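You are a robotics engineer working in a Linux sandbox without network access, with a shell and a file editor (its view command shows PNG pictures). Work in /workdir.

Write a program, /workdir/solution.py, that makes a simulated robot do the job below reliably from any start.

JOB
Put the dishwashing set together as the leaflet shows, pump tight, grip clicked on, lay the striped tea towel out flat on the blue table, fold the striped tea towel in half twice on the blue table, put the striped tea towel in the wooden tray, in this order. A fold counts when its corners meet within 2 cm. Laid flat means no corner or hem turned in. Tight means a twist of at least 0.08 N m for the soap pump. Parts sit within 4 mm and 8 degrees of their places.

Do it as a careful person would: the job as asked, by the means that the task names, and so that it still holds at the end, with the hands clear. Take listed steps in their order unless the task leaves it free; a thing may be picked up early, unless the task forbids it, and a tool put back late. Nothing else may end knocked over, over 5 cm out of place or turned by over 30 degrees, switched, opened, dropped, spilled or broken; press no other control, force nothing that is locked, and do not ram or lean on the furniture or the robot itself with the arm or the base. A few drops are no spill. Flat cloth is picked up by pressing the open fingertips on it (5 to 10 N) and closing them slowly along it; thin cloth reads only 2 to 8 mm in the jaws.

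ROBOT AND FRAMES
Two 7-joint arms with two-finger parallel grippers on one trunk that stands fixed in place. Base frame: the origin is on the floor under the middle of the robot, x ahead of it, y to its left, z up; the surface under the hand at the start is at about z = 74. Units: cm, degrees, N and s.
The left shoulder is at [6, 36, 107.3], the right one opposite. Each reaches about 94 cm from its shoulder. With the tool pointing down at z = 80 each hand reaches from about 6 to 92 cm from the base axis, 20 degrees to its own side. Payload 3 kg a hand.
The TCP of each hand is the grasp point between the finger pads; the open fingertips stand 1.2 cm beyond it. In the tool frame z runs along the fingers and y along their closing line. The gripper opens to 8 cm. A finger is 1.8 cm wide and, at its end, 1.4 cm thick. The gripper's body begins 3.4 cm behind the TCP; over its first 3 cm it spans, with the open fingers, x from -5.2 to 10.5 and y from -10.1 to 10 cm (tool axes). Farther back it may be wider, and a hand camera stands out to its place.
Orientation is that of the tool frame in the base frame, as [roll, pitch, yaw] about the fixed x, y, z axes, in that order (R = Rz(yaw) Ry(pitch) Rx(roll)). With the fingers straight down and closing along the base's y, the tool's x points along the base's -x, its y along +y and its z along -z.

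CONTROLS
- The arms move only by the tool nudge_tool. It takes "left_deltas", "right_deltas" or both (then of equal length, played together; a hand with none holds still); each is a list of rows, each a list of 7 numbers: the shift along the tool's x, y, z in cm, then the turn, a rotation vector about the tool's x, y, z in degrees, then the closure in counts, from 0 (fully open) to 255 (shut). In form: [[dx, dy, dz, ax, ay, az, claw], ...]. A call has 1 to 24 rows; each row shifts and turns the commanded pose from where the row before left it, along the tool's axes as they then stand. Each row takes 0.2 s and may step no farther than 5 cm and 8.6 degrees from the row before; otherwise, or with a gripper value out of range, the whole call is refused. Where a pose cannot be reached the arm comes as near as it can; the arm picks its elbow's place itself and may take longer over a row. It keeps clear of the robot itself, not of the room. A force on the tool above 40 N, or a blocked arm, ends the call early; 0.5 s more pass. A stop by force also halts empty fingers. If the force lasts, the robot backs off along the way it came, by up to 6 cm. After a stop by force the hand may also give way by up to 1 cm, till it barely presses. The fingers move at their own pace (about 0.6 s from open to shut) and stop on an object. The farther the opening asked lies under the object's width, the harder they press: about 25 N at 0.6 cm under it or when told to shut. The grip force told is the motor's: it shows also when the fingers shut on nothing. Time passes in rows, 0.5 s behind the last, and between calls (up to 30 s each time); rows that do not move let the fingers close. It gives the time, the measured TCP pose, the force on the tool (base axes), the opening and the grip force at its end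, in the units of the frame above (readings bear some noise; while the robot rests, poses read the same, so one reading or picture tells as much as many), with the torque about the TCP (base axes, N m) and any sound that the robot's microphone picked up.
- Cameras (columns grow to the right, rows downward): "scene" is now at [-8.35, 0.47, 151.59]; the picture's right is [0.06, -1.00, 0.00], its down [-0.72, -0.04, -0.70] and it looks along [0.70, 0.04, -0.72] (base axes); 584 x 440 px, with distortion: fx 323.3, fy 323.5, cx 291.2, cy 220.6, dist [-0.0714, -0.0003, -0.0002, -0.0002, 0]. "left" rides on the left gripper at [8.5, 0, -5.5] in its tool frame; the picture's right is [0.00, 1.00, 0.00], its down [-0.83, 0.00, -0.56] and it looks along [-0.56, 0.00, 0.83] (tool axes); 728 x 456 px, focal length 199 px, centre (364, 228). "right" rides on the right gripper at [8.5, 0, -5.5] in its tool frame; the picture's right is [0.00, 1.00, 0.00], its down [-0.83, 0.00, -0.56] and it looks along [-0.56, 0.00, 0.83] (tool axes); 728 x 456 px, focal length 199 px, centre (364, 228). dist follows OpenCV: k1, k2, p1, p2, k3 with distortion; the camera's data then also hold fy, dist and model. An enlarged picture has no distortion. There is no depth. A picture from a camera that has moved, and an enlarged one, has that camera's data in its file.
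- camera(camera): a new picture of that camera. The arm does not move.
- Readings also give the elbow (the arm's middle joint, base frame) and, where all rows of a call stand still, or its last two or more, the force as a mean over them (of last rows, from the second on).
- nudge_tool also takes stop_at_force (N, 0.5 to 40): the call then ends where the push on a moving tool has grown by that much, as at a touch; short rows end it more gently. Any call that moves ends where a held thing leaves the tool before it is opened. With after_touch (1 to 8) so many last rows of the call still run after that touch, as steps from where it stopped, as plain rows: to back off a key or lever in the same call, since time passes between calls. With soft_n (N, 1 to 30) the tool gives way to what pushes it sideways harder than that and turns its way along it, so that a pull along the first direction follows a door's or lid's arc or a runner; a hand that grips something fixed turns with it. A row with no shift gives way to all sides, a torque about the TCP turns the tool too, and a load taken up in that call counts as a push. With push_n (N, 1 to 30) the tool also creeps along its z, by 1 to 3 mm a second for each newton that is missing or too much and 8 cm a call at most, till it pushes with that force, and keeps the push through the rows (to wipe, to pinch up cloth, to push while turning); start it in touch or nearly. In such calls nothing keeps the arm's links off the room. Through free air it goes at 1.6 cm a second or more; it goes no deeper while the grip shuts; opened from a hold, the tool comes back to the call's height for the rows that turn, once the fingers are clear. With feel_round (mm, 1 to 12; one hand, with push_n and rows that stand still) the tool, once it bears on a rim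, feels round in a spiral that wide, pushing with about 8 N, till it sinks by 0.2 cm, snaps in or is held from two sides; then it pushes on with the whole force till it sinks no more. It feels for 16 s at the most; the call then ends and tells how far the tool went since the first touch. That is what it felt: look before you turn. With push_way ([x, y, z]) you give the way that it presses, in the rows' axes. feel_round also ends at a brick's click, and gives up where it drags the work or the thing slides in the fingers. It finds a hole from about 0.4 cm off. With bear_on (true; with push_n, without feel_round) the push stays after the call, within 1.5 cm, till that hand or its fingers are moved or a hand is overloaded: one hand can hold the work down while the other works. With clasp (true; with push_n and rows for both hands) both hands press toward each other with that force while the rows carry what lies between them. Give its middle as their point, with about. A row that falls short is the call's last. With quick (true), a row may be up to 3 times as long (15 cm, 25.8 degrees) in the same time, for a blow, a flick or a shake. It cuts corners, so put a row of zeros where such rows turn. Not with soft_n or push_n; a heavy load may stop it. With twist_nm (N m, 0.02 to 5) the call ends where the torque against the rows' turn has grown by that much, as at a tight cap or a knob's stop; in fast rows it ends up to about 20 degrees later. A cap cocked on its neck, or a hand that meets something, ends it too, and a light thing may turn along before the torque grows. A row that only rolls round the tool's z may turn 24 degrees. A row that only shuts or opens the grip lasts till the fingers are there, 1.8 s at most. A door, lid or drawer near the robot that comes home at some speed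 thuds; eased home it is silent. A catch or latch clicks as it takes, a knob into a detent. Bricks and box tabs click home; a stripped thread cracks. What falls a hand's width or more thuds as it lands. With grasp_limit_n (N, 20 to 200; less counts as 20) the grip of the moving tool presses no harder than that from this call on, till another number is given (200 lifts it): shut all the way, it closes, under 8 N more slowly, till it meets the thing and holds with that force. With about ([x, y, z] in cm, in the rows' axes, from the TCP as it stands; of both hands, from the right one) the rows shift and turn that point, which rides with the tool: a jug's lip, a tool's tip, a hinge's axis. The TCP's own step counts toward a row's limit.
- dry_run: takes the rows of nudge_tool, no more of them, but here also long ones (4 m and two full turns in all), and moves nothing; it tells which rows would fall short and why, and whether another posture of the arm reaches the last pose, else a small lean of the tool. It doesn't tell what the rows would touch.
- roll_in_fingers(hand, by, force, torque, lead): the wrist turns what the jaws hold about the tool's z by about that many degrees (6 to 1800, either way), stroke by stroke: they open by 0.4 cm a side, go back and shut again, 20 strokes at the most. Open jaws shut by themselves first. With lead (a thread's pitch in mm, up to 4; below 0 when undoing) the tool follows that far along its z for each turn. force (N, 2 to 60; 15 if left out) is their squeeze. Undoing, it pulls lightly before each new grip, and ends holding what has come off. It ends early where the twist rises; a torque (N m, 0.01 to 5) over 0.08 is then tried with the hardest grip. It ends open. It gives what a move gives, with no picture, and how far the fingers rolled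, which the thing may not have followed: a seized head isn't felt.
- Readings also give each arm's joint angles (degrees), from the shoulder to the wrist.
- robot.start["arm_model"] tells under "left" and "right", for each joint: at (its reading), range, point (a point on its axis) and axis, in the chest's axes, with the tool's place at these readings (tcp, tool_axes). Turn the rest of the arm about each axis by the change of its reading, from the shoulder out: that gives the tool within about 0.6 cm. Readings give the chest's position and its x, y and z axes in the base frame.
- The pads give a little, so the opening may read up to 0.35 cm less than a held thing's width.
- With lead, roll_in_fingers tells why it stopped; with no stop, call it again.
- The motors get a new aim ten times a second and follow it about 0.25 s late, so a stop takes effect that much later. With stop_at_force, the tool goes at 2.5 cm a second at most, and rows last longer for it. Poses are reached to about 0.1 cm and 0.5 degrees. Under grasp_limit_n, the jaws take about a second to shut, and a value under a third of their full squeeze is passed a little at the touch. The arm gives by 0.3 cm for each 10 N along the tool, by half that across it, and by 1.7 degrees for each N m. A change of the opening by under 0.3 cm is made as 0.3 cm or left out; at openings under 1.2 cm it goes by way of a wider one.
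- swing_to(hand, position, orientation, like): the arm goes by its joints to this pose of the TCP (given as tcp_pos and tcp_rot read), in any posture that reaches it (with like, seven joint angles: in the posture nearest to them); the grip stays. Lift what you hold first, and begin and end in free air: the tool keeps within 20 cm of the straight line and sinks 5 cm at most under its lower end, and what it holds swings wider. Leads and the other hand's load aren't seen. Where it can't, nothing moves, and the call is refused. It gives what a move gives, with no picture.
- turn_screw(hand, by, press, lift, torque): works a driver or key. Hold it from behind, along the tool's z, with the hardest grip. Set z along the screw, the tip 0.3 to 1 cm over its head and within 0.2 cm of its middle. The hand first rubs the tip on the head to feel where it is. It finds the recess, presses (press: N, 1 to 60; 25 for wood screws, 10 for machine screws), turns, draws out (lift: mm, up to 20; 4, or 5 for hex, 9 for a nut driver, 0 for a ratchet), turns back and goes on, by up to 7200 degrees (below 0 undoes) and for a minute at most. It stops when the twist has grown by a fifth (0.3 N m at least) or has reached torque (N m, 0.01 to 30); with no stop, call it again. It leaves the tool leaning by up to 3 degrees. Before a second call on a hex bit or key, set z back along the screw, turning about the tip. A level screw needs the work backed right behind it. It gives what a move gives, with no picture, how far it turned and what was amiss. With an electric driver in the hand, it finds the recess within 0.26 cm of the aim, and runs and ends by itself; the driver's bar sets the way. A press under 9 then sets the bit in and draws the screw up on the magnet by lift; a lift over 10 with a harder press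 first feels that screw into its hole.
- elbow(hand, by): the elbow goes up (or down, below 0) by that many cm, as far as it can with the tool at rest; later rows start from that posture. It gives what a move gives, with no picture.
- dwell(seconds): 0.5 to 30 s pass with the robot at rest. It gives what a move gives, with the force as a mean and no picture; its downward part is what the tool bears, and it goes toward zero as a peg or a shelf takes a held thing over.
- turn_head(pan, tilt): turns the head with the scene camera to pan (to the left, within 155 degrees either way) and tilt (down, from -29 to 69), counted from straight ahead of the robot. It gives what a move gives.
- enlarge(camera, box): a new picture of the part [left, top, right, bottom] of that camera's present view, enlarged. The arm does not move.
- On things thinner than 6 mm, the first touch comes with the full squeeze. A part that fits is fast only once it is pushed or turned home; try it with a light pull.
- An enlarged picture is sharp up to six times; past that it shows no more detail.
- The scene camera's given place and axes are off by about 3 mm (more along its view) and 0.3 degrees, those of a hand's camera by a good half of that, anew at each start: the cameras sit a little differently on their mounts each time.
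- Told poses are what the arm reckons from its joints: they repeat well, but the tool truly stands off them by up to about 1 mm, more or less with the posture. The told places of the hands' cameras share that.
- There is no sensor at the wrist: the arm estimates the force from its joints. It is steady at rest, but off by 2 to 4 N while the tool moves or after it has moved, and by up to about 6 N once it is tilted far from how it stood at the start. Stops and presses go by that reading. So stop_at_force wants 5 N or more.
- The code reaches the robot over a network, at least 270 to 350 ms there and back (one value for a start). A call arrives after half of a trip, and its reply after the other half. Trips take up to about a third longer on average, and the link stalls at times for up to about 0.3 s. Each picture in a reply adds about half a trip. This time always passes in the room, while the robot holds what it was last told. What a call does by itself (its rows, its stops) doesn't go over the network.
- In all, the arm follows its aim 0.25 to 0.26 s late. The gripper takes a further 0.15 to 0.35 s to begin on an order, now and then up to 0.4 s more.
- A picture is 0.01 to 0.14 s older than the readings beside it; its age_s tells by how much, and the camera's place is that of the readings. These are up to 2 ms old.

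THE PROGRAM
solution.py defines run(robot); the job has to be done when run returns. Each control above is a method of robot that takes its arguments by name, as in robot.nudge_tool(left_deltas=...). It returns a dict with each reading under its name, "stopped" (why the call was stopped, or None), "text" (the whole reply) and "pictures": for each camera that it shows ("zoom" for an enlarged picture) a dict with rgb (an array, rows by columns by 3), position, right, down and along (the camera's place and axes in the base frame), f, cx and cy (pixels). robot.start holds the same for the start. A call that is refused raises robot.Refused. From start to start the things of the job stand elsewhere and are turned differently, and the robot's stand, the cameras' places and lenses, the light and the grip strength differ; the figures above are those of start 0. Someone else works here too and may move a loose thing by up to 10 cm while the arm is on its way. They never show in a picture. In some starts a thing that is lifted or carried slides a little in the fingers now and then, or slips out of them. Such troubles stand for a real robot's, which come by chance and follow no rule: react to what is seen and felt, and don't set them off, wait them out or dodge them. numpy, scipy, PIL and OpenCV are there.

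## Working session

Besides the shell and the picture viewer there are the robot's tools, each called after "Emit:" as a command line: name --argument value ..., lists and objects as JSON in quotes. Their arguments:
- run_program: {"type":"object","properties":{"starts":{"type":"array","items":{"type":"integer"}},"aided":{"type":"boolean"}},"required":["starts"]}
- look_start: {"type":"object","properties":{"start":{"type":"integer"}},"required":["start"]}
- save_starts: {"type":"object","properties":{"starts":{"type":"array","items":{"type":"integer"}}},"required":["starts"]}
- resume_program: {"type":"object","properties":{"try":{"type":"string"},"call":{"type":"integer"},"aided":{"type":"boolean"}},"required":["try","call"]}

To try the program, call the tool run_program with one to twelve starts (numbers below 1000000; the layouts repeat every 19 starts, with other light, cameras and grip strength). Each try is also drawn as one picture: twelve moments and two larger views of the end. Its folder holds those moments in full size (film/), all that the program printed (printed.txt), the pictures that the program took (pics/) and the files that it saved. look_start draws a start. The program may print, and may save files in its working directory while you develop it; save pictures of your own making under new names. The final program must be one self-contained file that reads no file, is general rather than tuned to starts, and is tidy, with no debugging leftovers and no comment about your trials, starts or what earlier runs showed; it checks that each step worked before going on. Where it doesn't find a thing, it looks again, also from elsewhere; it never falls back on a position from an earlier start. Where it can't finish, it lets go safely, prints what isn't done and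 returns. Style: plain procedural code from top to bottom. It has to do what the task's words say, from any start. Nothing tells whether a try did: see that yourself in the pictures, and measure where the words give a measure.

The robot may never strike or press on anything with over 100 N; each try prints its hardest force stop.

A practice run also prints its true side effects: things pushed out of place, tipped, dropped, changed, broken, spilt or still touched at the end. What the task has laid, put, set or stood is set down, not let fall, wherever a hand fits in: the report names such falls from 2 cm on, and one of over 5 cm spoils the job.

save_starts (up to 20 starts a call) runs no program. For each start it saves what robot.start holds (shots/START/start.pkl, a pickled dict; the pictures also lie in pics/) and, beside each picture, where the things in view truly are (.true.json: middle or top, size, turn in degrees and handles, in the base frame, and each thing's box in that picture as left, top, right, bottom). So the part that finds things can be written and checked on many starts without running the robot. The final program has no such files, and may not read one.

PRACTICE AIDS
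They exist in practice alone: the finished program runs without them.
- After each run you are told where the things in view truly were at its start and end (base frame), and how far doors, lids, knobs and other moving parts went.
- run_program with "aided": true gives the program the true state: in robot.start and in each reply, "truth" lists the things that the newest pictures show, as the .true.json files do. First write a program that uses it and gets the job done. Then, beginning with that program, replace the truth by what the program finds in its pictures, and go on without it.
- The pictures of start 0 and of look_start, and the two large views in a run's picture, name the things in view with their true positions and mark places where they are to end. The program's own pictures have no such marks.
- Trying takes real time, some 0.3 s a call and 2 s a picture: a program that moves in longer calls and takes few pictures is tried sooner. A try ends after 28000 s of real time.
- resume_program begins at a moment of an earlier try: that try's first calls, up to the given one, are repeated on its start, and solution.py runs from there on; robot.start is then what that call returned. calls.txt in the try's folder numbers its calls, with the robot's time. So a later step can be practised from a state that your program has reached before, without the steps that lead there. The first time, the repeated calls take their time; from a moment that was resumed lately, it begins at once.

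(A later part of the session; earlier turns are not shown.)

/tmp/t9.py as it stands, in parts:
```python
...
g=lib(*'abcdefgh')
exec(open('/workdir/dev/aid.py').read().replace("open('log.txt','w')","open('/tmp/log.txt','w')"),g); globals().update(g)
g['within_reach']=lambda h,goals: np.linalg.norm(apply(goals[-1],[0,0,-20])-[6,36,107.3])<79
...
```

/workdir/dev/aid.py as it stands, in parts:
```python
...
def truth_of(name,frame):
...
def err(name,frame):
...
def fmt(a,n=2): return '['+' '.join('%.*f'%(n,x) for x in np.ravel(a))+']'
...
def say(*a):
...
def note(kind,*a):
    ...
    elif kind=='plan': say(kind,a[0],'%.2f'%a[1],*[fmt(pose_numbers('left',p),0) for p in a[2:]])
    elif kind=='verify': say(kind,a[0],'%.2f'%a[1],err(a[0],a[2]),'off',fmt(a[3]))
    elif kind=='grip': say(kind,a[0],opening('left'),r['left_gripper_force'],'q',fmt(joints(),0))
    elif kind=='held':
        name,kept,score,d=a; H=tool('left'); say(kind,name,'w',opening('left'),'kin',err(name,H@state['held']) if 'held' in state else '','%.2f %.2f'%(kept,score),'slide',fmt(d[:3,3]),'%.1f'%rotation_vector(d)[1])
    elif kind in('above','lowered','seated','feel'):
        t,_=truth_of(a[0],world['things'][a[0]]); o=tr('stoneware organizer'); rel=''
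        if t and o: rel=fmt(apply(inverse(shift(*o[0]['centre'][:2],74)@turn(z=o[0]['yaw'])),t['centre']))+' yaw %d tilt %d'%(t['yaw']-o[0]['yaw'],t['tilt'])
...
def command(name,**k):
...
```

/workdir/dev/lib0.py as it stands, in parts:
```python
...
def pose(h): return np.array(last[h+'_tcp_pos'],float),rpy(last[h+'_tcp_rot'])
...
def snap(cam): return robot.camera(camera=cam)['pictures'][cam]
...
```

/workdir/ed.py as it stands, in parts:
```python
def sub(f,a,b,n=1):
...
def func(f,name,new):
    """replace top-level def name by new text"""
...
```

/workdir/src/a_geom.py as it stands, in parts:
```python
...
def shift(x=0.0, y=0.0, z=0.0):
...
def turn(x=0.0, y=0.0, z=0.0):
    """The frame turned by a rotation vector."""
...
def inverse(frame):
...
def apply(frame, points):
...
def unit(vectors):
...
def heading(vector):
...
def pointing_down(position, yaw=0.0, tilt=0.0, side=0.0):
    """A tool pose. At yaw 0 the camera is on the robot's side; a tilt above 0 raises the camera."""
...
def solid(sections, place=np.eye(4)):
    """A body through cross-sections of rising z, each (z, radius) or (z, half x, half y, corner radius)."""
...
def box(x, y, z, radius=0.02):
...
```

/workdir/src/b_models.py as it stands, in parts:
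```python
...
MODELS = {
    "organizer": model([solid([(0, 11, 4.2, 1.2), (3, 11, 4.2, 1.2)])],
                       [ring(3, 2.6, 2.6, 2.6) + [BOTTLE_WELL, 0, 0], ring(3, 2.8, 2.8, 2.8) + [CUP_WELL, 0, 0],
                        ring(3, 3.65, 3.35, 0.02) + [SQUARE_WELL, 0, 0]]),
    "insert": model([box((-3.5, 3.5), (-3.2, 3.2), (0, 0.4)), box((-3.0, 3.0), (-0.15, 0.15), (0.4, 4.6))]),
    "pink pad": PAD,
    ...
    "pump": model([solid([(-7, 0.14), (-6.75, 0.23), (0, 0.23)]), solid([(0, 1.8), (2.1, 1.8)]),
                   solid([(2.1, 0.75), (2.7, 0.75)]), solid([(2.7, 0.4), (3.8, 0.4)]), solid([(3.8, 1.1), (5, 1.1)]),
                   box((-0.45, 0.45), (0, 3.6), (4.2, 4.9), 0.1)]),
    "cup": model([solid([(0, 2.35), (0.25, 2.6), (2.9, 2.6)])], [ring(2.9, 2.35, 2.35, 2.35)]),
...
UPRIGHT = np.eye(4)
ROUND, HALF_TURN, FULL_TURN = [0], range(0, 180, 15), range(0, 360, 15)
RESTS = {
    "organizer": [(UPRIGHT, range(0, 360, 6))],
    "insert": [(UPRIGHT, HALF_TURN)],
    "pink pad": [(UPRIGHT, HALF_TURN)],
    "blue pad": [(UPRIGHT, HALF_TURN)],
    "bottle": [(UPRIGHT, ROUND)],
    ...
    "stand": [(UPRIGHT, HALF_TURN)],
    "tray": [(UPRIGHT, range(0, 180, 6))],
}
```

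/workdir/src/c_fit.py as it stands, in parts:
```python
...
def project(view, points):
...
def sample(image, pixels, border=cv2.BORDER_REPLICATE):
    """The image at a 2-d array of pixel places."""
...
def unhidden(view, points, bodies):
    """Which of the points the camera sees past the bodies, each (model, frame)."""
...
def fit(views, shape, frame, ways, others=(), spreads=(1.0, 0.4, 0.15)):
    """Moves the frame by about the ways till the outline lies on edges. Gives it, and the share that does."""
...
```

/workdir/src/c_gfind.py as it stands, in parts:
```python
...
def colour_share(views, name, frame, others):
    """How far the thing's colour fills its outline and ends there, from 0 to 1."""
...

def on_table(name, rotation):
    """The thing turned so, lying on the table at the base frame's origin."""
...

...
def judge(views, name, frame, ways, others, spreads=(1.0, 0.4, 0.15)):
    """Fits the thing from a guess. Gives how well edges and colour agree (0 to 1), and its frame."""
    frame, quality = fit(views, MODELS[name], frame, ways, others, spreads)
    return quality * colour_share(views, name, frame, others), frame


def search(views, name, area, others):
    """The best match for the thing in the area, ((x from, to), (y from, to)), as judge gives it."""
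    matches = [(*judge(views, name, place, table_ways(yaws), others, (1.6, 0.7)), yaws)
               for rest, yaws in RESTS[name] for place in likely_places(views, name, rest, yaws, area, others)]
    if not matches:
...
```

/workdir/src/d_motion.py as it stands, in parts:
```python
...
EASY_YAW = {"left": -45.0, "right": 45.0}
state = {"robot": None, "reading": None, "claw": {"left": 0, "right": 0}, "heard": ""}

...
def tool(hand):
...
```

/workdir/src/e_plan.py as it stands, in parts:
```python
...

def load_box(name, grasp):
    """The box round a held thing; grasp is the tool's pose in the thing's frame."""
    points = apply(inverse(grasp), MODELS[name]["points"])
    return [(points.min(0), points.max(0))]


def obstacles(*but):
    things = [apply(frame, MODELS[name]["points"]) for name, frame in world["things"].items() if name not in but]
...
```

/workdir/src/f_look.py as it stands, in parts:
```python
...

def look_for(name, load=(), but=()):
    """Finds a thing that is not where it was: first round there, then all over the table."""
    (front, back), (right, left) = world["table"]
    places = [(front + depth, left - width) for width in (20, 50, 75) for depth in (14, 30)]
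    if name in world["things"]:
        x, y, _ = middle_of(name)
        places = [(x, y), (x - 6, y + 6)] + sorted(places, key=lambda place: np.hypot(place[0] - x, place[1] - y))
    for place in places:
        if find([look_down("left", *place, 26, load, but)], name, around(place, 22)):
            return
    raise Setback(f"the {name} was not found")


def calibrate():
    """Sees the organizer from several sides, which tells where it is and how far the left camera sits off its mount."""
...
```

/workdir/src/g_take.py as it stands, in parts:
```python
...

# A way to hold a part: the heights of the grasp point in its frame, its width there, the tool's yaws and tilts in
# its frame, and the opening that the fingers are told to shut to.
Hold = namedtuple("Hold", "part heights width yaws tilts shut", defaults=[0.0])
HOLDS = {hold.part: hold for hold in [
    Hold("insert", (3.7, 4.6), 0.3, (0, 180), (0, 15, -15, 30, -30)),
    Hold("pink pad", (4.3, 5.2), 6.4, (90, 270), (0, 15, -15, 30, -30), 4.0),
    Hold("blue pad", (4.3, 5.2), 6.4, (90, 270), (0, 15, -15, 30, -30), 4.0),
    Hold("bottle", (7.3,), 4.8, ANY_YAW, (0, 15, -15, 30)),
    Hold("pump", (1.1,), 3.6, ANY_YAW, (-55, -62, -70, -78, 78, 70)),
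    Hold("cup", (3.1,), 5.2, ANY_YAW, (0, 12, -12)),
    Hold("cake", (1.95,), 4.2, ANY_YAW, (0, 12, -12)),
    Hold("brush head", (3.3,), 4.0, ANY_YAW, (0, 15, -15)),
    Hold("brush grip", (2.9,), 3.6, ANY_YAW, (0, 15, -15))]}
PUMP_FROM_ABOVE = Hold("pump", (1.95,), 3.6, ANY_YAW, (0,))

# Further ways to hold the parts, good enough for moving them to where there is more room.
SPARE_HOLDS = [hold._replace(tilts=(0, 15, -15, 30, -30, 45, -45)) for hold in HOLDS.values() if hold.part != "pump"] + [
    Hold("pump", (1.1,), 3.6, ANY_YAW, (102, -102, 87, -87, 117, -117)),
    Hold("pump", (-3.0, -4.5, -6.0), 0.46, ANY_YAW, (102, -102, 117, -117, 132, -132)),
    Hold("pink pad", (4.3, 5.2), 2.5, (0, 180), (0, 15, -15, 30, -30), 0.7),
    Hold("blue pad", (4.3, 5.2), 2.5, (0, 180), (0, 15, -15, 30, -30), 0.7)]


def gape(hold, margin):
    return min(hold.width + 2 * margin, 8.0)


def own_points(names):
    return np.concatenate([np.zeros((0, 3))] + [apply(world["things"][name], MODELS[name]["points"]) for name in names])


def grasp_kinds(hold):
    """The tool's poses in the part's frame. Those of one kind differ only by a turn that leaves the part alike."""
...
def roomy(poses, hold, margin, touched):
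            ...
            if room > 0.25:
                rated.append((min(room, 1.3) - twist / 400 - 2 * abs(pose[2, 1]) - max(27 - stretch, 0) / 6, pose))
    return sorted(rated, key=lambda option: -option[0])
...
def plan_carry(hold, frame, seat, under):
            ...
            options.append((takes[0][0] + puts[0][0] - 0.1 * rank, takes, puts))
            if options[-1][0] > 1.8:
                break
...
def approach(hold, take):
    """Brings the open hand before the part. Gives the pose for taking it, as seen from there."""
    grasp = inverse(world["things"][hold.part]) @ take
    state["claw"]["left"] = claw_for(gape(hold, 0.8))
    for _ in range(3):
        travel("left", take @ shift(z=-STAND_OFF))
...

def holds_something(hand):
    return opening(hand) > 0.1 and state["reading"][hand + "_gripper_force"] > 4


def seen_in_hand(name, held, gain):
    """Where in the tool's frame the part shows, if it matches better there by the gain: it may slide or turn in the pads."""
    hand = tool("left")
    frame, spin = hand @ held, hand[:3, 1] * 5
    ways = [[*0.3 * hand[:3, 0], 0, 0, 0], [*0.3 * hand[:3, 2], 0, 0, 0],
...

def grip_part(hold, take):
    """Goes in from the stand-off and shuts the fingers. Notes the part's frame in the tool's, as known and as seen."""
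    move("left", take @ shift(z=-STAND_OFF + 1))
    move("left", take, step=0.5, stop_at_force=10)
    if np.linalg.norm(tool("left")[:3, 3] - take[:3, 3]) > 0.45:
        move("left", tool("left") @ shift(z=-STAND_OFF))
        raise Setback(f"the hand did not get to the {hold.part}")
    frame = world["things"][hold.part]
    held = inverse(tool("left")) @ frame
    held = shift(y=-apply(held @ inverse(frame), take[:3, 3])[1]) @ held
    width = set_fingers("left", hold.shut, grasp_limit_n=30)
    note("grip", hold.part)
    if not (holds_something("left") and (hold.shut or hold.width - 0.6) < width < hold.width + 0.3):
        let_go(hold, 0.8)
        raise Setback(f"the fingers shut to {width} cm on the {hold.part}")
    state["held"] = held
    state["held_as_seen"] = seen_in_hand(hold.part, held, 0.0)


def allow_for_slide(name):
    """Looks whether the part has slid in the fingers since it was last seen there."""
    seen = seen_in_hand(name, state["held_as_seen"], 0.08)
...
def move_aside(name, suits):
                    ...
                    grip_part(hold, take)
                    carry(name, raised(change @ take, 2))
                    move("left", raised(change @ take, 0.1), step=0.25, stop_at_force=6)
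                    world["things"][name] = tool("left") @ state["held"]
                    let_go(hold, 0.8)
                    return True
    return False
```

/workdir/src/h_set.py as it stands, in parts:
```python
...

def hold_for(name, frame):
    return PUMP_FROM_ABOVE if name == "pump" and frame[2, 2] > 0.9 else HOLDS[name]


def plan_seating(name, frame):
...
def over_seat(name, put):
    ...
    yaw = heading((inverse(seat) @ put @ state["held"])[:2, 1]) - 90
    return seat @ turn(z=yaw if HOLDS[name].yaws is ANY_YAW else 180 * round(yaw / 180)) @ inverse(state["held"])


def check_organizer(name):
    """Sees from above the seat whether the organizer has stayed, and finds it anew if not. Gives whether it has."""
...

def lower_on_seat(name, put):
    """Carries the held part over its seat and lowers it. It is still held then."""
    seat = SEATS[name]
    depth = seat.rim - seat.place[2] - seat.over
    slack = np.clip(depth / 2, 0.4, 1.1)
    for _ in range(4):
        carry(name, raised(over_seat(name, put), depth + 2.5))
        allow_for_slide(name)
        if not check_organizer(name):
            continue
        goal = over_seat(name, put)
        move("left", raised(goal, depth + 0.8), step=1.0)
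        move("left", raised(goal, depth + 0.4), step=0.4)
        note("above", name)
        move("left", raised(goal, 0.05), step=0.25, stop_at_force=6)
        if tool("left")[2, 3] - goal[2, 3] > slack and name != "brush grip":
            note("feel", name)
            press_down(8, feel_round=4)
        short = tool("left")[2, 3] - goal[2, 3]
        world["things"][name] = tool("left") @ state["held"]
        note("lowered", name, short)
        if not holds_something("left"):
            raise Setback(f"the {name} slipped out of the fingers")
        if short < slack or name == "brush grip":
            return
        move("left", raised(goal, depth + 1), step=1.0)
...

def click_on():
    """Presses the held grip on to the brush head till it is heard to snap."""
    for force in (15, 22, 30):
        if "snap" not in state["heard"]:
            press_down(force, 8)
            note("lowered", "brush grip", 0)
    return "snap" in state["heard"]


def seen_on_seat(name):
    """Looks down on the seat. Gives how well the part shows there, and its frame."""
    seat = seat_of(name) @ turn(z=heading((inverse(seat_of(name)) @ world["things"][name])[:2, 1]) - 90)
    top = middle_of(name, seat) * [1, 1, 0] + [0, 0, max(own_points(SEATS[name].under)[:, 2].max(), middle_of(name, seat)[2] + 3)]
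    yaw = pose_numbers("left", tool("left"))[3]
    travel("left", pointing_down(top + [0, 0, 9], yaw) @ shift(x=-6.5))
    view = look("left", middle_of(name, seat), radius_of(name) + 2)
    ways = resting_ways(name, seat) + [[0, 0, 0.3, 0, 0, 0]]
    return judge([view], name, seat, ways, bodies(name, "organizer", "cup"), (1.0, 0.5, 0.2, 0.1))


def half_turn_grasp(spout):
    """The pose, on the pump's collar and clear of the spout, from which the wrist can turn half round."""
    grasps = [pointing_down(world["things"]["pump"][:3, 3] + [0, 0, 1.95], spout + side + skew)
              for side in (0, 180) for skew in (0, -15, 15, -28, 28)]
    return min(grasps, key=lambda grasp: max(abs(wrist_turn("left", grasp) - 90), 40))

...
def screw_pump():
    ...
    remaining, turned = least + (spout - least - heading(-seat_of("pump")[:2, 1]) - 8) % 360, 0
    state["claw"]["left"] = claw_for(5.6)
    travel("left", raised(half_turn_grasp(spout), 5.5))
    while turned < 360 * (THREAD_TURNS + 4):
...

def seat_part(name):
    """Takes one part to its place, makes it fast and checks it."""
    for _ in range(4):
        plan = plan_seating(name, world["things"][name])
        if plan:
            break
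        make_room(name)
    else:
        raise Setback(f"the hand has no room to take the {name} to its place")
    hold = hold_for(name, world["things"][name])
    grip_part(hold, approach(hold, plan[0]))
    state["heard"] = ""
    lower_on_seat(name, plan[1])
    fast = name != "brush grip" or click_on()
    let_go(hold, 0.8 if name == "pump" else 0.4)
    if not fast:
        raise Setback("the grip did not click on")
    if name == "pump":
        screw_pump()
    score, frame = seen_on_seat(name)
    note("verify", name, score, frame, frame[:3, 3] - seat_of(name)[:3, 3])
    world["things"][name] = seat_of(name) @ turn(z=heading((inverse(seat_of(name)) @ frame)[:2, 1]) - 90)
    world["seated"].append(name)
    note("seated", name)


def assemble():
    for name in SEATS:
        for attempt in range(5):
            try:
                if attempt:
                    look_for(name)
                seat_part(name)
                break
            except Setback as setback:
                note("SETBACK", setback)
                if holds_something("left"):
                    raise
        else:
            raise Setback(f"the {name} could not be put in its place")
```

View /workdir/v.png

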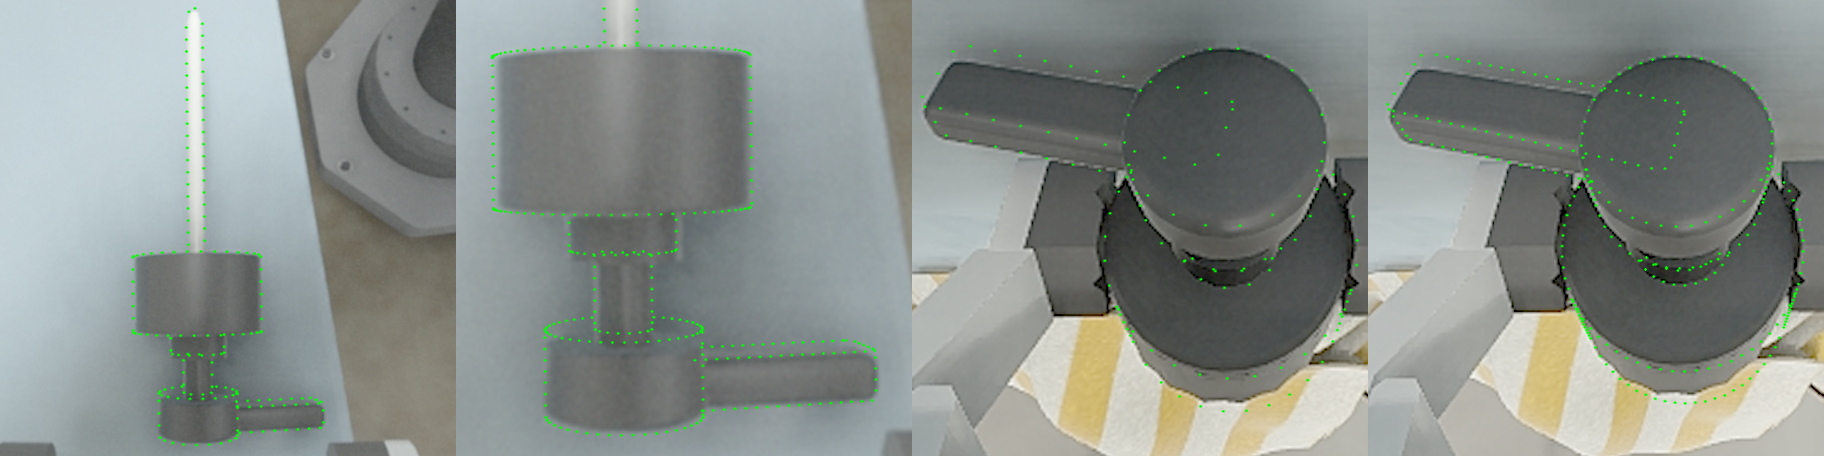

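```bash
cd /workdir && python - <<'E'
from ed import *
sub('b_','solid([(2.7, 0.4), (3.8, 0.4)]), solid([(3.8, 1.1), (5, 1.1)])','solid([(2.7, 0.4), (4.0, 0.4)]), solid([(4.0, 1.1), (5, 1.1)])')
sub('b_','box((-0.45, 0.45), (0, 3.6), (4.2, 4.9), 0.1)','box((-0.38, 0.38), (1.0, 3.6), (4.3, 4.9), 0.1)')
sub('b_','''    "tray": [(UPRIGHT, range(0, 180, 6))],
}
''','''    "tray": [(UPRIGHT, range(0, 180, 6))],
}
FALLEN_OVER = {"insert": turn(x=54), "pink pad": turn(x=90), "blue pad": turn(x=90), "bottle": turn(y=90),
               "cup": turn(y=90), "brush head": turn(y=91.7), "brush grip": turn(y=82)}
''')
sub('c_gfind','def search(views, name, area, others):','def search(views, name, rests, area, others):')
sub('c_gfind','for rest, yaws in RESTS[name] for place','for rest, yaws in rests for place')
sub('c_gfind','''    frame, quality = fit(views, MODELS[name], frame, ways, others, spreads)
    return quality * colour_share(views, name, frame, others), frame
''','''    frame, quality = fit(views, MODELS[name], frame, ways, others, spreads)
    if name == "pump" and frame[2, 2] < 0.9:
        quality *= 0.4 + 0.6 * tube_share(views, frame, others)
    return quality * colour_share(views, name, frame, others), frame
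''')
sub('c_gfind','def on_table(','''def tube_share(views, frame, others):
    """How much of the lying pump's tube shows as a pale line that differs from both its sides, from 0 to 1."""
    points = apply(frame, np.outer(np.linspace(-6.5, -0.5, 20), [0, 0, 1]))
    across = 0.7 * unit(np.cross(frame[:3, 2], [0, 0, 1]))
    shown = []
    for view in views:
        line, one, other = sample(view["shades"], project(view, points + np.array([0 * across, across, -across])[:, None]))
        contrast = np.minimum(*(np.linalg.norm((line - side) * [1, 2, 2], axis=1) for side in (one, other)))
        pale = (contrast > 0.06) & (line[:, 0] > -0.6) & (np.abs(line[:, 1:] - [0.13, -0.15]) < 0.15).all(1)
        shown += list(pale[unhidden(view, points, [(MODELS["pump"], frame), *others, *view["blockers"]])])
    return min(1.5 * (sum(shown) + 2) / (len(shown) + 3), 1)


def on_table(''')
sub('c_gfind','''    points = apply(frame, np.outer(np.linspace(-6.5, -0.5, 20), [0, 0, 1]))
''','''    points = apply(frame, np.outer(np.linspace(-6.5, -0.5, 20), [0, 0, 1]))
    collar = dict(MODELS["pump"], solids=MODELS["pump"]["solids"][1:])
''')
sub('c_gfind','[(MODELS["pump"], frame), *others, *view["blockers"]]','[(collar, frame), *others, *view["blockers"]]')
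func('f_look','find','''
def find(views, name, area, rests=None):
    """Searches the area for the thing and notes where it is. Gives whether it was found."""
    (front, back), (right, left) = world["table"]
    area = np.clip(area[0], front + 1, back), np.clip(area[1], right, left - 1)
    matches = [search(views, name, rests or RESTS[name], area, bodies(name))]
    if name == "pump" and "stand" in world["things"]:
        hanging = world["things"]["stand"] @ shift(z=8.5)
        matches += [judge(views, name, hanging @ turn(z=yaw), table_ways(FULL_TURN), bodies(name)) for yaw in FULL_TURN]
    score, frame = max(matches, key=lambda match: match[0])
    note("find", name, score, frame)
    found = score > FOUND and middle_of(name, frame)[0] > front
    if found:
        set_place(name, frame)
    return found
''')
func('f_look','look_for','''
def look_for(name, load=(), but=()):
    """Finds a thing that is not where it was, and may have fallen over: first round there, then all over the table."""
    (front, _), (_, left) = world["table"]
    places = [(front + depth, left - width) for width in (15, 40, 65) for depth in (12, 30)]
    if name in world["things"]:
        x, y, _ = middle_of(name)
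        places = [(x, y), (x + 5, y - 8), (x - 3, y + 8)] + sorted(places, key=lambda place: np.hypot(place[0] - x, place[1] - y))
    rests = RESTS[name] + [(FALLEN_OVER[name], FULL_TURN)] if name in FALLEN_OVER else None
    for place in places:
        if find([look_down("left", *place, 26, load, but)], name, around(place, 20), rests):
            return
    raise Setback(f"the {name} was not found")
''')
# ---- taking
s=open('src/g_take.py').read()
i=s.index('# A way to hold'); j=s.index('def gape')
s=s[:i]+'''# A way to hold a part: the heights of the grasp point in its frame, its width there, the tool's yaws and tilts in
# its frame, and how far it gives in the fingers.
Hold = namedtuple("Hold", "part heights width yaws tilts gives", defaults=[0.5])
SLIGHT, SLANTED, SIDEWAYS = (0, 15, -15, 30, -30), (-36, -42, -50, -58), (90, -90, 75, -75, 105, -105, 120, -120)
STANDING_HOLDS = {hold.part: hold for hold in [
    Hold("insert", (3.7, 4.6), 0.3, (0, 180), SLIGHT, 0.2),
    Hold("pink pad", (4.0, 4.6, 5.2), 6.4, (90, 270), SLIGHT, 4.0),
    Hold("blue pad", (4.0, 4.6, 5.2), 6.4, (90, 270), SLIGHT, 4.0),
    Hold("bottle", (7.3,), 4.8, ANY_YAW, SLIGHT),
    Hold("pump", (1.95,), 3.6, ANY_YAW, (0,)),
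    Hold("cup", (3.1,), 5.2, ANY_YAW, (0, 12, -12)),
    Hold("cake", (1.95,), 4.2, ANY_YAW, (0, 12, -12)),
    Hold("brush head", (3.3,), 4.0, ANY_YAW, (0, 15, -15)),
    Hold("brush grip", (2.9,), 3.6, ANY_YAW, (0, 15, -15))]}
LYING_HOLDS = {hold.part: hold for hold in [
    Hold("insert", (3.8,), 6.0, (90, 270), (-15, -27, 15, 27)),
    Hold("pink pad", (4.0,), 6.4, (90, 270), SLANTED, 4.0),
    Hold("blue pad", (4.0,), 6.4, (90, 270), SLANTED, 4.0),
    Hold("bottle", (6.3,), 4.8, ANY_YAW, SLANTED),
    Hold("pump", (1.1,), 3.6, ANY_YAW, (-55, -62, -70, -78, 78, 70)),
    Hold("cup", (3.1,), 5.2, ANY_YAW, SLANTED),
    Hold("brush head", (3.1,), 4.0, ANY_YAW, SLANTED),
    Hold("brush grip", (2.7,), 3.6, ANY_YAW, SLANTED)]}

# Further ways to hold the parts, good enough for moving them to where there is more room.
SPARE_HOLDS = [*(hold._replace(tilts=SLIGHT + (45, -45)) for hold in STANDING_HOLDS.values() if hold.part != "pump"),
               *(hold._replace(tilts=SIDEWAYS) for hold in LYING_HOLDS.values()),
               Hold("pump", (-3.0, -4.5, -6.0), 0.46, ANY_YAW, SIDEWAYS + (135, -135), 0.3),
               *(Hold(pad, (4.3, 5.2), 2.5, (0, 180), SLIGHT, 2.0) for pad in ("pink pad", "blue pad"))]


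'''+s[j:]
open('src/g_take.py','w').write(s)
sub('g_','- 2 * abs(pose[2, 1]) - max','- 2 * abs(pose[2, 1]) - pose[2, 2] / 2 - max')
sub('g_','if options[-1][0] > 1.8:','if options[-1][0] > 2.8:')
func('g_','seen_in_hand','')
func('g_','grip_part','''
def grip_part(hold, take):
    """Goes in from the stand-off and shuts the fingers. Notes the part's frame in the tool's."""
    move("left", take @ shift(z=-STAND_OFF + 1))
    move("left", take, step=0.5, stop_at_force=10)
    if np.linalg.norm(tool("left")[:3, 3] - take[:3, 3]) > 0.45:
        move("left", tool("left") @ shift(z=-STAND_OFF))
        raise Setback(f"the hand did not get to the {hold.part}")
    frame = world["things"][hold.part]
    held = inverse(tool("left")) @ frame
    state.update(hold=hold, taken_at=take, held=shift(y=-apply(held @ inverse(frame), take[:3, 3])[1]) @ held)
    if hold.gives > 1:
        set_fingers("left", max(hold.width - hold.gives, 0), grasp_limit_n=20)
        command("dwell", seconds=2)
    else:
        set_fingers("left", 0, grasp_limit_n=40)
    note("grip", hold.part)
    if not holds_part():
        let_go(0.8)
        raise Setback(f"the fingers did not get hold of the {hold.part}")
''')
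func('g_','holds_something','''
def holds_something(hand):
    return opening(hand) > 0.1 and state["reading"][hand + "_gripper_force"] > 4


def holds_part():
    return holds_something("left") and -state["hold"].gives < opening("left") - state["hold"].width < 0.3
''')
func('g_','allow_for_slide','''
def allow_for_slide():
    """Looks whether the held part has slid down in the fingers."""
    name, frame = state["hold"].part, tool("left") @ state["held"]
    view = look("left", middle_of(name, frame), radius_of(name) + 2)
    matches = [judge([view], name, raised(frame, -slide), [[0, 0, 0.2, 0, 0, 0]], [], (0.5, 0.2)) for slide in np.arange(0, 2.1, 0.4)]
    score, seen = max(matches, key=lambda match: match[0])
    note("held", name, matches[0][0], score, seen[2, 3] - frame[2, 3])
    if score > max(matches[0][0] + 0.1, FOUND):
        state["held"] = inverse(tool("left")) @ seen
''')
func('g_','let_go','''
def let_go(margin=0.4):
    start = tool("left")
    world["things"][state["hold"].part] = start @ state["held"]
    set_fingers("left", gape(state["hold"], margin))
    move("left", start @ shift(z=-2), step=1.0)
    move("left", start @ shift(z=-STAND_OFF))
''')
func('g_','carry','''
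def load():
    """The box round the held part, with some room below for a slide."""
    points = apply(state["held"], MODELS[state["hold"].part]["points"])
    points = np.concatenate([points, points - 0.6 * tool("left")[2, :3]])
    return [(points.min(0), points.max(0))]


def carry(goal):
    """Lifts the held part and takes it over everything to the tool pose."""
    name = state["hold"].part
    if move("left", raised(tool("left"), 1.5), step=0.75) or not holds_part():
        raise Setback(f"the {name} slipped in the fingers")
    travel("left", goal, load(), [name])
    if not holds_part():
        raise Setback(f"the {name} slipped in the fingers")


def put_down(pose, height):
    """Lowers the held part from that height over the tool pose till it bears on something, and lets go."""
    if np.linalg.norm(tool("left")[:2, 3] - pose[:2, 3]) > 1.5:
        travel("left", raised(pose, height), [(low - height / 2, high + height / 2) for low, high in load()], [state["hold"].part])
    move("left", raised(pose, 0.1), step=0.4, stop_at_force=5)
    let_go(0.8)


def free_hand():
    """After a setback: puts back what the fingers still hold or have caught, and notes about where the part is."""
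    if state["claw"]["left"] <= claw_for(gape(state["hold"], 0.3)):
        return
    command("dwell", seconds=1.5)
    name, place = state["hold"].part, state["taken_at"] @ state["held"]
    if holds_something("left"):
        put_down(state["taken_at"], 2 if holds_part() else 2 * radius_of(name))
    else:
        place[:2, 3] = tool("left")[:2, 3]
        set_fingers("left", gape(state["hold"], 0.8))
    world["things"][name] = place
''')
sub('g_','''                    carry(name, raised(change @ take, 2))
                    move("left", raised(change @ take, 0.1), step=0.25, stop_at_force=6)
                    world["things"][name] = tool("left") @ state["held"]
                    let_go(hold, 0.8)
''','''                    carry(raised(change @ take, 2.5))
                    put_down(change @ take, 2.5)
''')
sub('g_','''    grasp = inverse(world["things"][hold.part]) @ take
    state["claw"]["left"] = claw_for(gape(hold, 0.8))
''','''    grasp = inverse(world["things"][hold.part]) @ take
    state["hold"], state["claw"]["left"] = hold, claw_for(gape(hold, 0.8))
''')
sub('g_','state.update(hold=hold, taken_at=take,','state.update(taken_at=take,')
sub('e_','''def load_box(name, grasp):
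    """The box round a held thing; grasp is the tool's pose in the thing's frame."""
    points = apply(inverse(grasp), MODELS[name]["points"])
    return [(points.min(0), points.max(0))]


''','')
# ---- seating
func('h_','hold_for','''
def hold_for(name, frame):
    return STANDING_HOLDS[name] if frame[2, 2] > 0.75 else LYING_HOLDS[name]
''')
sub('h_','HOLDS[name].yaws is ANY_YAW','state["hold"].yaws is ANY_YAW')
func('h_','check_organizer','''
def organizer_stayed(name):
    """Sees from over the seat whether the organizer, or the bottle in it, has stayed. If not, it is found anew."""
    target = "bottle" if name == "pump" else "organizer"
    frame = world["things"][target]
    view = look("left", middle_of(target), radius_of(target) + 1)
    others = bodies(target, name) + [(MODELS[name], tool("left") @ state["held"])]
    score, frame = judge([view], target, frame, resting_ways(target, frame), others, (0.6, 0.3, 0.1))
    note("target", target, score, frame)
    if score < 0.8 * FOUND:
        look_for("organizer", load(), [name])
    elif score > 1.5 * FOUND and target == "organizer":
        set_place(target, frame)
    return score >= 0.8 * FOUND
''')
func('h_','lower_on_seat','''
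def lower_on_seat(name, put):
    """Carries the held part over its seat and lowers it, feeling round if it meets a rim. It is still held then."""
    seat = SEATS[name]
    depth = seat.rim - seat.place[2] - seat.over
    slack = np.clip(depth / 2, 0.4, 0.8)
    carry(raised(over_seat(name, put), depth + 3))
    if not organizer_stayed(name):
        carry(raised(over_seat(name, put), depth + 3))
    if name != "pump":
        allow_for_slide()
    goal = over_seat(name, put)
    move("left", raised(goal, depth + 2.5))
    note("above", name)
    move("left", raised(goal, 0.05), step=0.3, stop_at_force=6)
    if tool("left")[2, 3] - goal[2, 3] > slack and name != "brush grip" and holds_part():
        note("feel", name)
        press_down(8, feel_round=5)
    note("lowered", name, tool("left")[2, 3] - goal[2, 3])
    if not holds_part():
        raise Setback(f"the {name} slipped in the fingers")
    if not (click_on() if name == "brush grip" else tool("left")[2, 3] - goal[2, 3] < slack):
        move("left", raised(goal, depth + 3), step=1.0)
        raise Setback(f"the {name} did not go into its place")
''')
func('h_','click_on','''
def click_on():
    """Presses the held grip on to the brush head till it is heard to snap."""
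    for options in (dict(force=15, rows=8), dict(force=22, feel_round=4), dict(force=30, rows=8)):
        if "snap" not in state["heard"]:
            press_down(**options)
    return "snap" in state["heard"]
''')
func('h_','seen_on_seat','''
def seen_on_seat(name):
    """Looks down on the seat. Gives how well the part shows there, upright or leaning, and its frame."""
    seat = seat_of(name) @ turn(z=heading((inverse(seat_of(name)) @ world["things"][name])[:2, 1]) - 90)
    top = max(own_points(["organizer", *world["seated"]])[:, 2].max(), middle_of(name, seat)[2] + 3)
    travel("left", pointing_down([*seat[:2, 3], top + 5], pose_numbers("left", tool("left"))[3]) @ shift(x=-5))
    view = look("left", middle_of(name, seat), radius_of(name) + 2)
    others = bodies(name, "organizer", "cup")
    ways = resting_ways(name, seat) + [[0, 0, 0.2, 0, 0, 0]]
    upright = judge([view], name, seat, ways, others, (0.7, 0.4, 0.2, 0.1))
    ways += [[0, 0, 0.4, 0, 0, 0], [0, 0, 0, 6, 0, 0], [0, 0, 0, 0, 6, 0]]
    leaning = max((judge([view], name, raised(seat, 1) @ turn(x=x, y=y), ways, others, (1.5, 0.8, 0.4, 0.2))
                   for x, y in ((0, 0), (20, 0), (-20, 0), (0, 20), (0, -20))), key=lambda match: match[0])
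    note("verify", name, *upright, upright[1][:3, 3] - seat[:3, 3], leaning[0], np.degrees(np.arccos(leaning[1][2, 2])))
    return leaning if leaning[0] > upright[0] + 0.1 else upright
''')
func('h_','seat_part','''
def seat_part(name):
    """Takes one part to its place, makes it fast and checks it."""
    for _ in range(4):
        plan = plan_seating(name, world["things"][name])
        if plan:
            break
        make_room(name)
    else:
        raise Setback(f"the hand has no room to take the {name} to its place")
    hold = hold_for(name, world["things"][name])
    grip_part(hold, approach(hold, plan[0]))
    state["heard"] = ""
    lower_on_seat(name, plan[1])
    let_go(0.8 if name == "pump" else 0.4)
    if name == "pump":
        screw_pump()
    score, frame = seen_on_seat(name)
    offset = inverse(seat_of(name)) @ frame
    if score < FOUND or np.abs(offset[:2, 3]).max() > 0.6 or offset[2, 3] > 0.8 or offset[2, 2] < 0.97:
        world["things"][name] = frame
        raise Setback(f"the {name} does not sit in its place")
    world["things"][name] = seat_of(name) @ turn(z=heading(offset[:2, 1]) - 90)
    world["seated"].append(name)
    note("seated", name)
''')
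func('h_','assemble','''
def assemble():
    for name in SEATS:
        for attempt in range(7):
            try:
                seat_part(name)
                break
            except Setback as setback:
                note("SETBACK", setback)
                free_hand()
                part = state["hold"].part
                if "does not sit" not in str(setback) or not still_there(part):
                    look_for(part)
        else:
            raise Setback(f"the {name} could not be put in its place")
''')
sub('h_','''    state["claw"]["left"] = claw_for(5.6)
''','''    state["claw"]["left"] = claw_for(5.6)
''')
sub('d_','"heard": ""}','"heard": "", "hold": None}')
s=open('dev/aid.py').read()
i=s.index("        name,kept,score,d=a"); j=s.index("    elif kind in('above'")
s=s[:i]+"        name,kept,score,d=a; H=tool('left'); say(kind,name,'w',opening('left'),'kin',err(name,H@state['held']),'%.2f %.2f slide %.2f'%(kept,score,d))\n"+s[j:]
s=s.replace("'off',fmt(a[3]))","'off',fmt(a[3]),'lean %.2f %.0f'%a[4:])")
s=s.replace("t,_=truth_of(a[0],world['things'][a[0]])","t,_=truth_of(a[0],world['things'][a[0]] if kind=='seated' else tool('left')@state['held'])")
open('dev/aid.py','w').write(s)
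E
cat > /tmp/t11.py <<'E'
import sys; sys.path.insert(0,'/workdir')
from vt import *
g=lib('a','b','c'); globals().update(g)
def tv(f,e,w=8):
    v=hand_view(g,f,w); v['position']+=tool_of(tools.load(f))[:3,:3]@e; return v
f=sorted(glob.glob('runs/015_start14/pics/*.png')); e=(.01,.03,.27)
st=[(MODELS['stand'],shift(51.1,47.4,74)@turn(z=-61+90))]
for vs,a in (([tv(f[4],e),tv(f[5],e)],((26,69),(-23,64))),([tv(f[-7],e)],((26,50),(-20,25))),([tv(f[-6],e)],((26,60),(-20,40))),([tv(f[-4],e)],((26,60),(-20,40)))):
    q,F=search(vs,'pump',RESTS['pump'],a,st); print(round(q,2),None if F is None else (F[:3,3].round(1),tube_share(vs,F,st)))
for s in (1,2,3,4,9,15,17,18):
    f=sorted(glob.glob(f'/workdir/runs/008_start{s}/pics/*.png')); tt=tools.truth(s)
    x,y,_=[t for t in tt if t['name']=='soap pump'][0]['centre']
    vs=[hand_view(g,f[k]) for k in (6,7)]
    q,F=search(vs,'pump',RESTS['pump'],((x-4,x+4),(y-4,y+4)),[]); print(s,round(q,2),round(tube_share(vs,F,[]),2),end=' | ')
E
(python /tmp/t9.py 0 1 2 3 4 5 6 7 8 9 10 11 12 13 14 15 16 17 18 > /tmp/o1 2>&1 &) ; python /tmp/t11.py; sleep 30; cat /tmp/o1 | grep -o '^[0-9]*:\|\[[a-z ]* aside[^)]*)\]\|\[[a-z ]*STUCK\]\|Error.*' | tr '\n' ' '; tail -2 /tmp/o1
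```

```text
0.52 (array([49.7, 53.1, 76.2]), 1)
0.24 (array([ 48.9, -12.4,  76.2]), np.float64(0.5869565217391305))
0.41 (array([48.2, 15.6, 76.2]), 1.0)
0.24 (array([ 45.7, -15.4,  76.2]), np.float64(0.8478260869565217))
1 0.52 1 | 2 0.58 1 | 3 0.55 1 | 4 0.61 0.98 | 9 0.57 1 | 15 0.6 1 | 17 0.59 1 | 18 0.56 1 | 0: 1: [pump aside ('pump', 0.46, '[61 47 78 -69 -3 3]', '[53 15 74]', 0)] 2: 3: 4: 5: 6: 7: 8: [pump aside ('pump', 3.6, '[45 10 76 -104 3 -3]', '[40 14 74]', 0)] 9: [pump aside ('pump', 0.46, '[62 7 78 -97 18 -4]', '[52 1 74]', -30)] 10: 11: [pump aside ('pump', 3.6, '[39 27 76 1 3 -3]', '[44 17 74]', 0)] 12: [pink pad aside ('pink pad', 2.5, '[37 24 79 0 15 -0]', '[48 5 74]', 0)] 13: [insert aside ('insert', 0.3, '[65 30 79 71 30 -0]', '[54 1 74]', -30)] 14: [insert aside ('insert', 0.3, '[46 24 79 10 45 -0]', '[43 16 74]', 0)] [pump aside ('pump', 0.46, '[55 55 78 22 3 3]', '[34 55 74]', -60)] 13: [insert aside ('insert', 0.3, '[65 30 79 71 30 -0]', '[54 1 74]', -30)] pad 1.8 t15/15 s-0 pad 3.4 bott 3.6 pump 2.3 t24/-78 s4 cup 2.3 t12/12 s0 cake 2.5 t12/12 s-0 head 2.8 t15/15 s-0 grip 3.2 4
14: [insert aside ('insert', 0.3, '[46 24 79 10 45 -0]', '[43 16 74]', 0)] pad 2.9 t15/15 s-0 pad 1.9 t30/30 s0 bott 3.6 [pump aside ('pump', 0.46, '[55 55 78 22 3 3]', '[34 55 74]', -60)] cup 2.3 t12/12 s-0 cake 2.6 t12/12 s-0 head 2.9 t15/15 s-0 grip 3.2 t15/15 s-0 4
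```

```bash
cd /workdir && ls && wc -l src/*.py dev/*.py && cat mk.sh
```

```text
__pycache__
dev
ed.py
lg.sh
mk.sh
pics
runs
shots
solution.py
src
start0
tools.py
v.png
vt.py
  129 src/a_geom.py
   74 src/b_models.py
  112 src/c_fit.py
  171 src/c_gfind.py
  103 src/d_motion.py
   72 src/e_plan.py
   10 src/f_atowel.py
  163 src/f_look.py
  241 src/g_take.py
  214 src/h_set.py
   76 dev/aid.py
   21 dev/e1.py
    6 dev/e10.py
   20 dev/e2.py
   50 dev/e3.py
   18 dev/e4.py
   23 dev/e5.py
    7 dev/e6.py
   17 dev/e7.py
   20 dev/e8.py
   21 dev/e9.py
   67 dev/lib0.py
 1635 total
#!/bin/bash
# usage: ./mk.sh abcde [extra files]
cd /workdir; p=$1; shift
cat $(ls src/[$p]_*.py) "$@" > solution.py && python -m py_compile solution.py && wc -l solution.py
```

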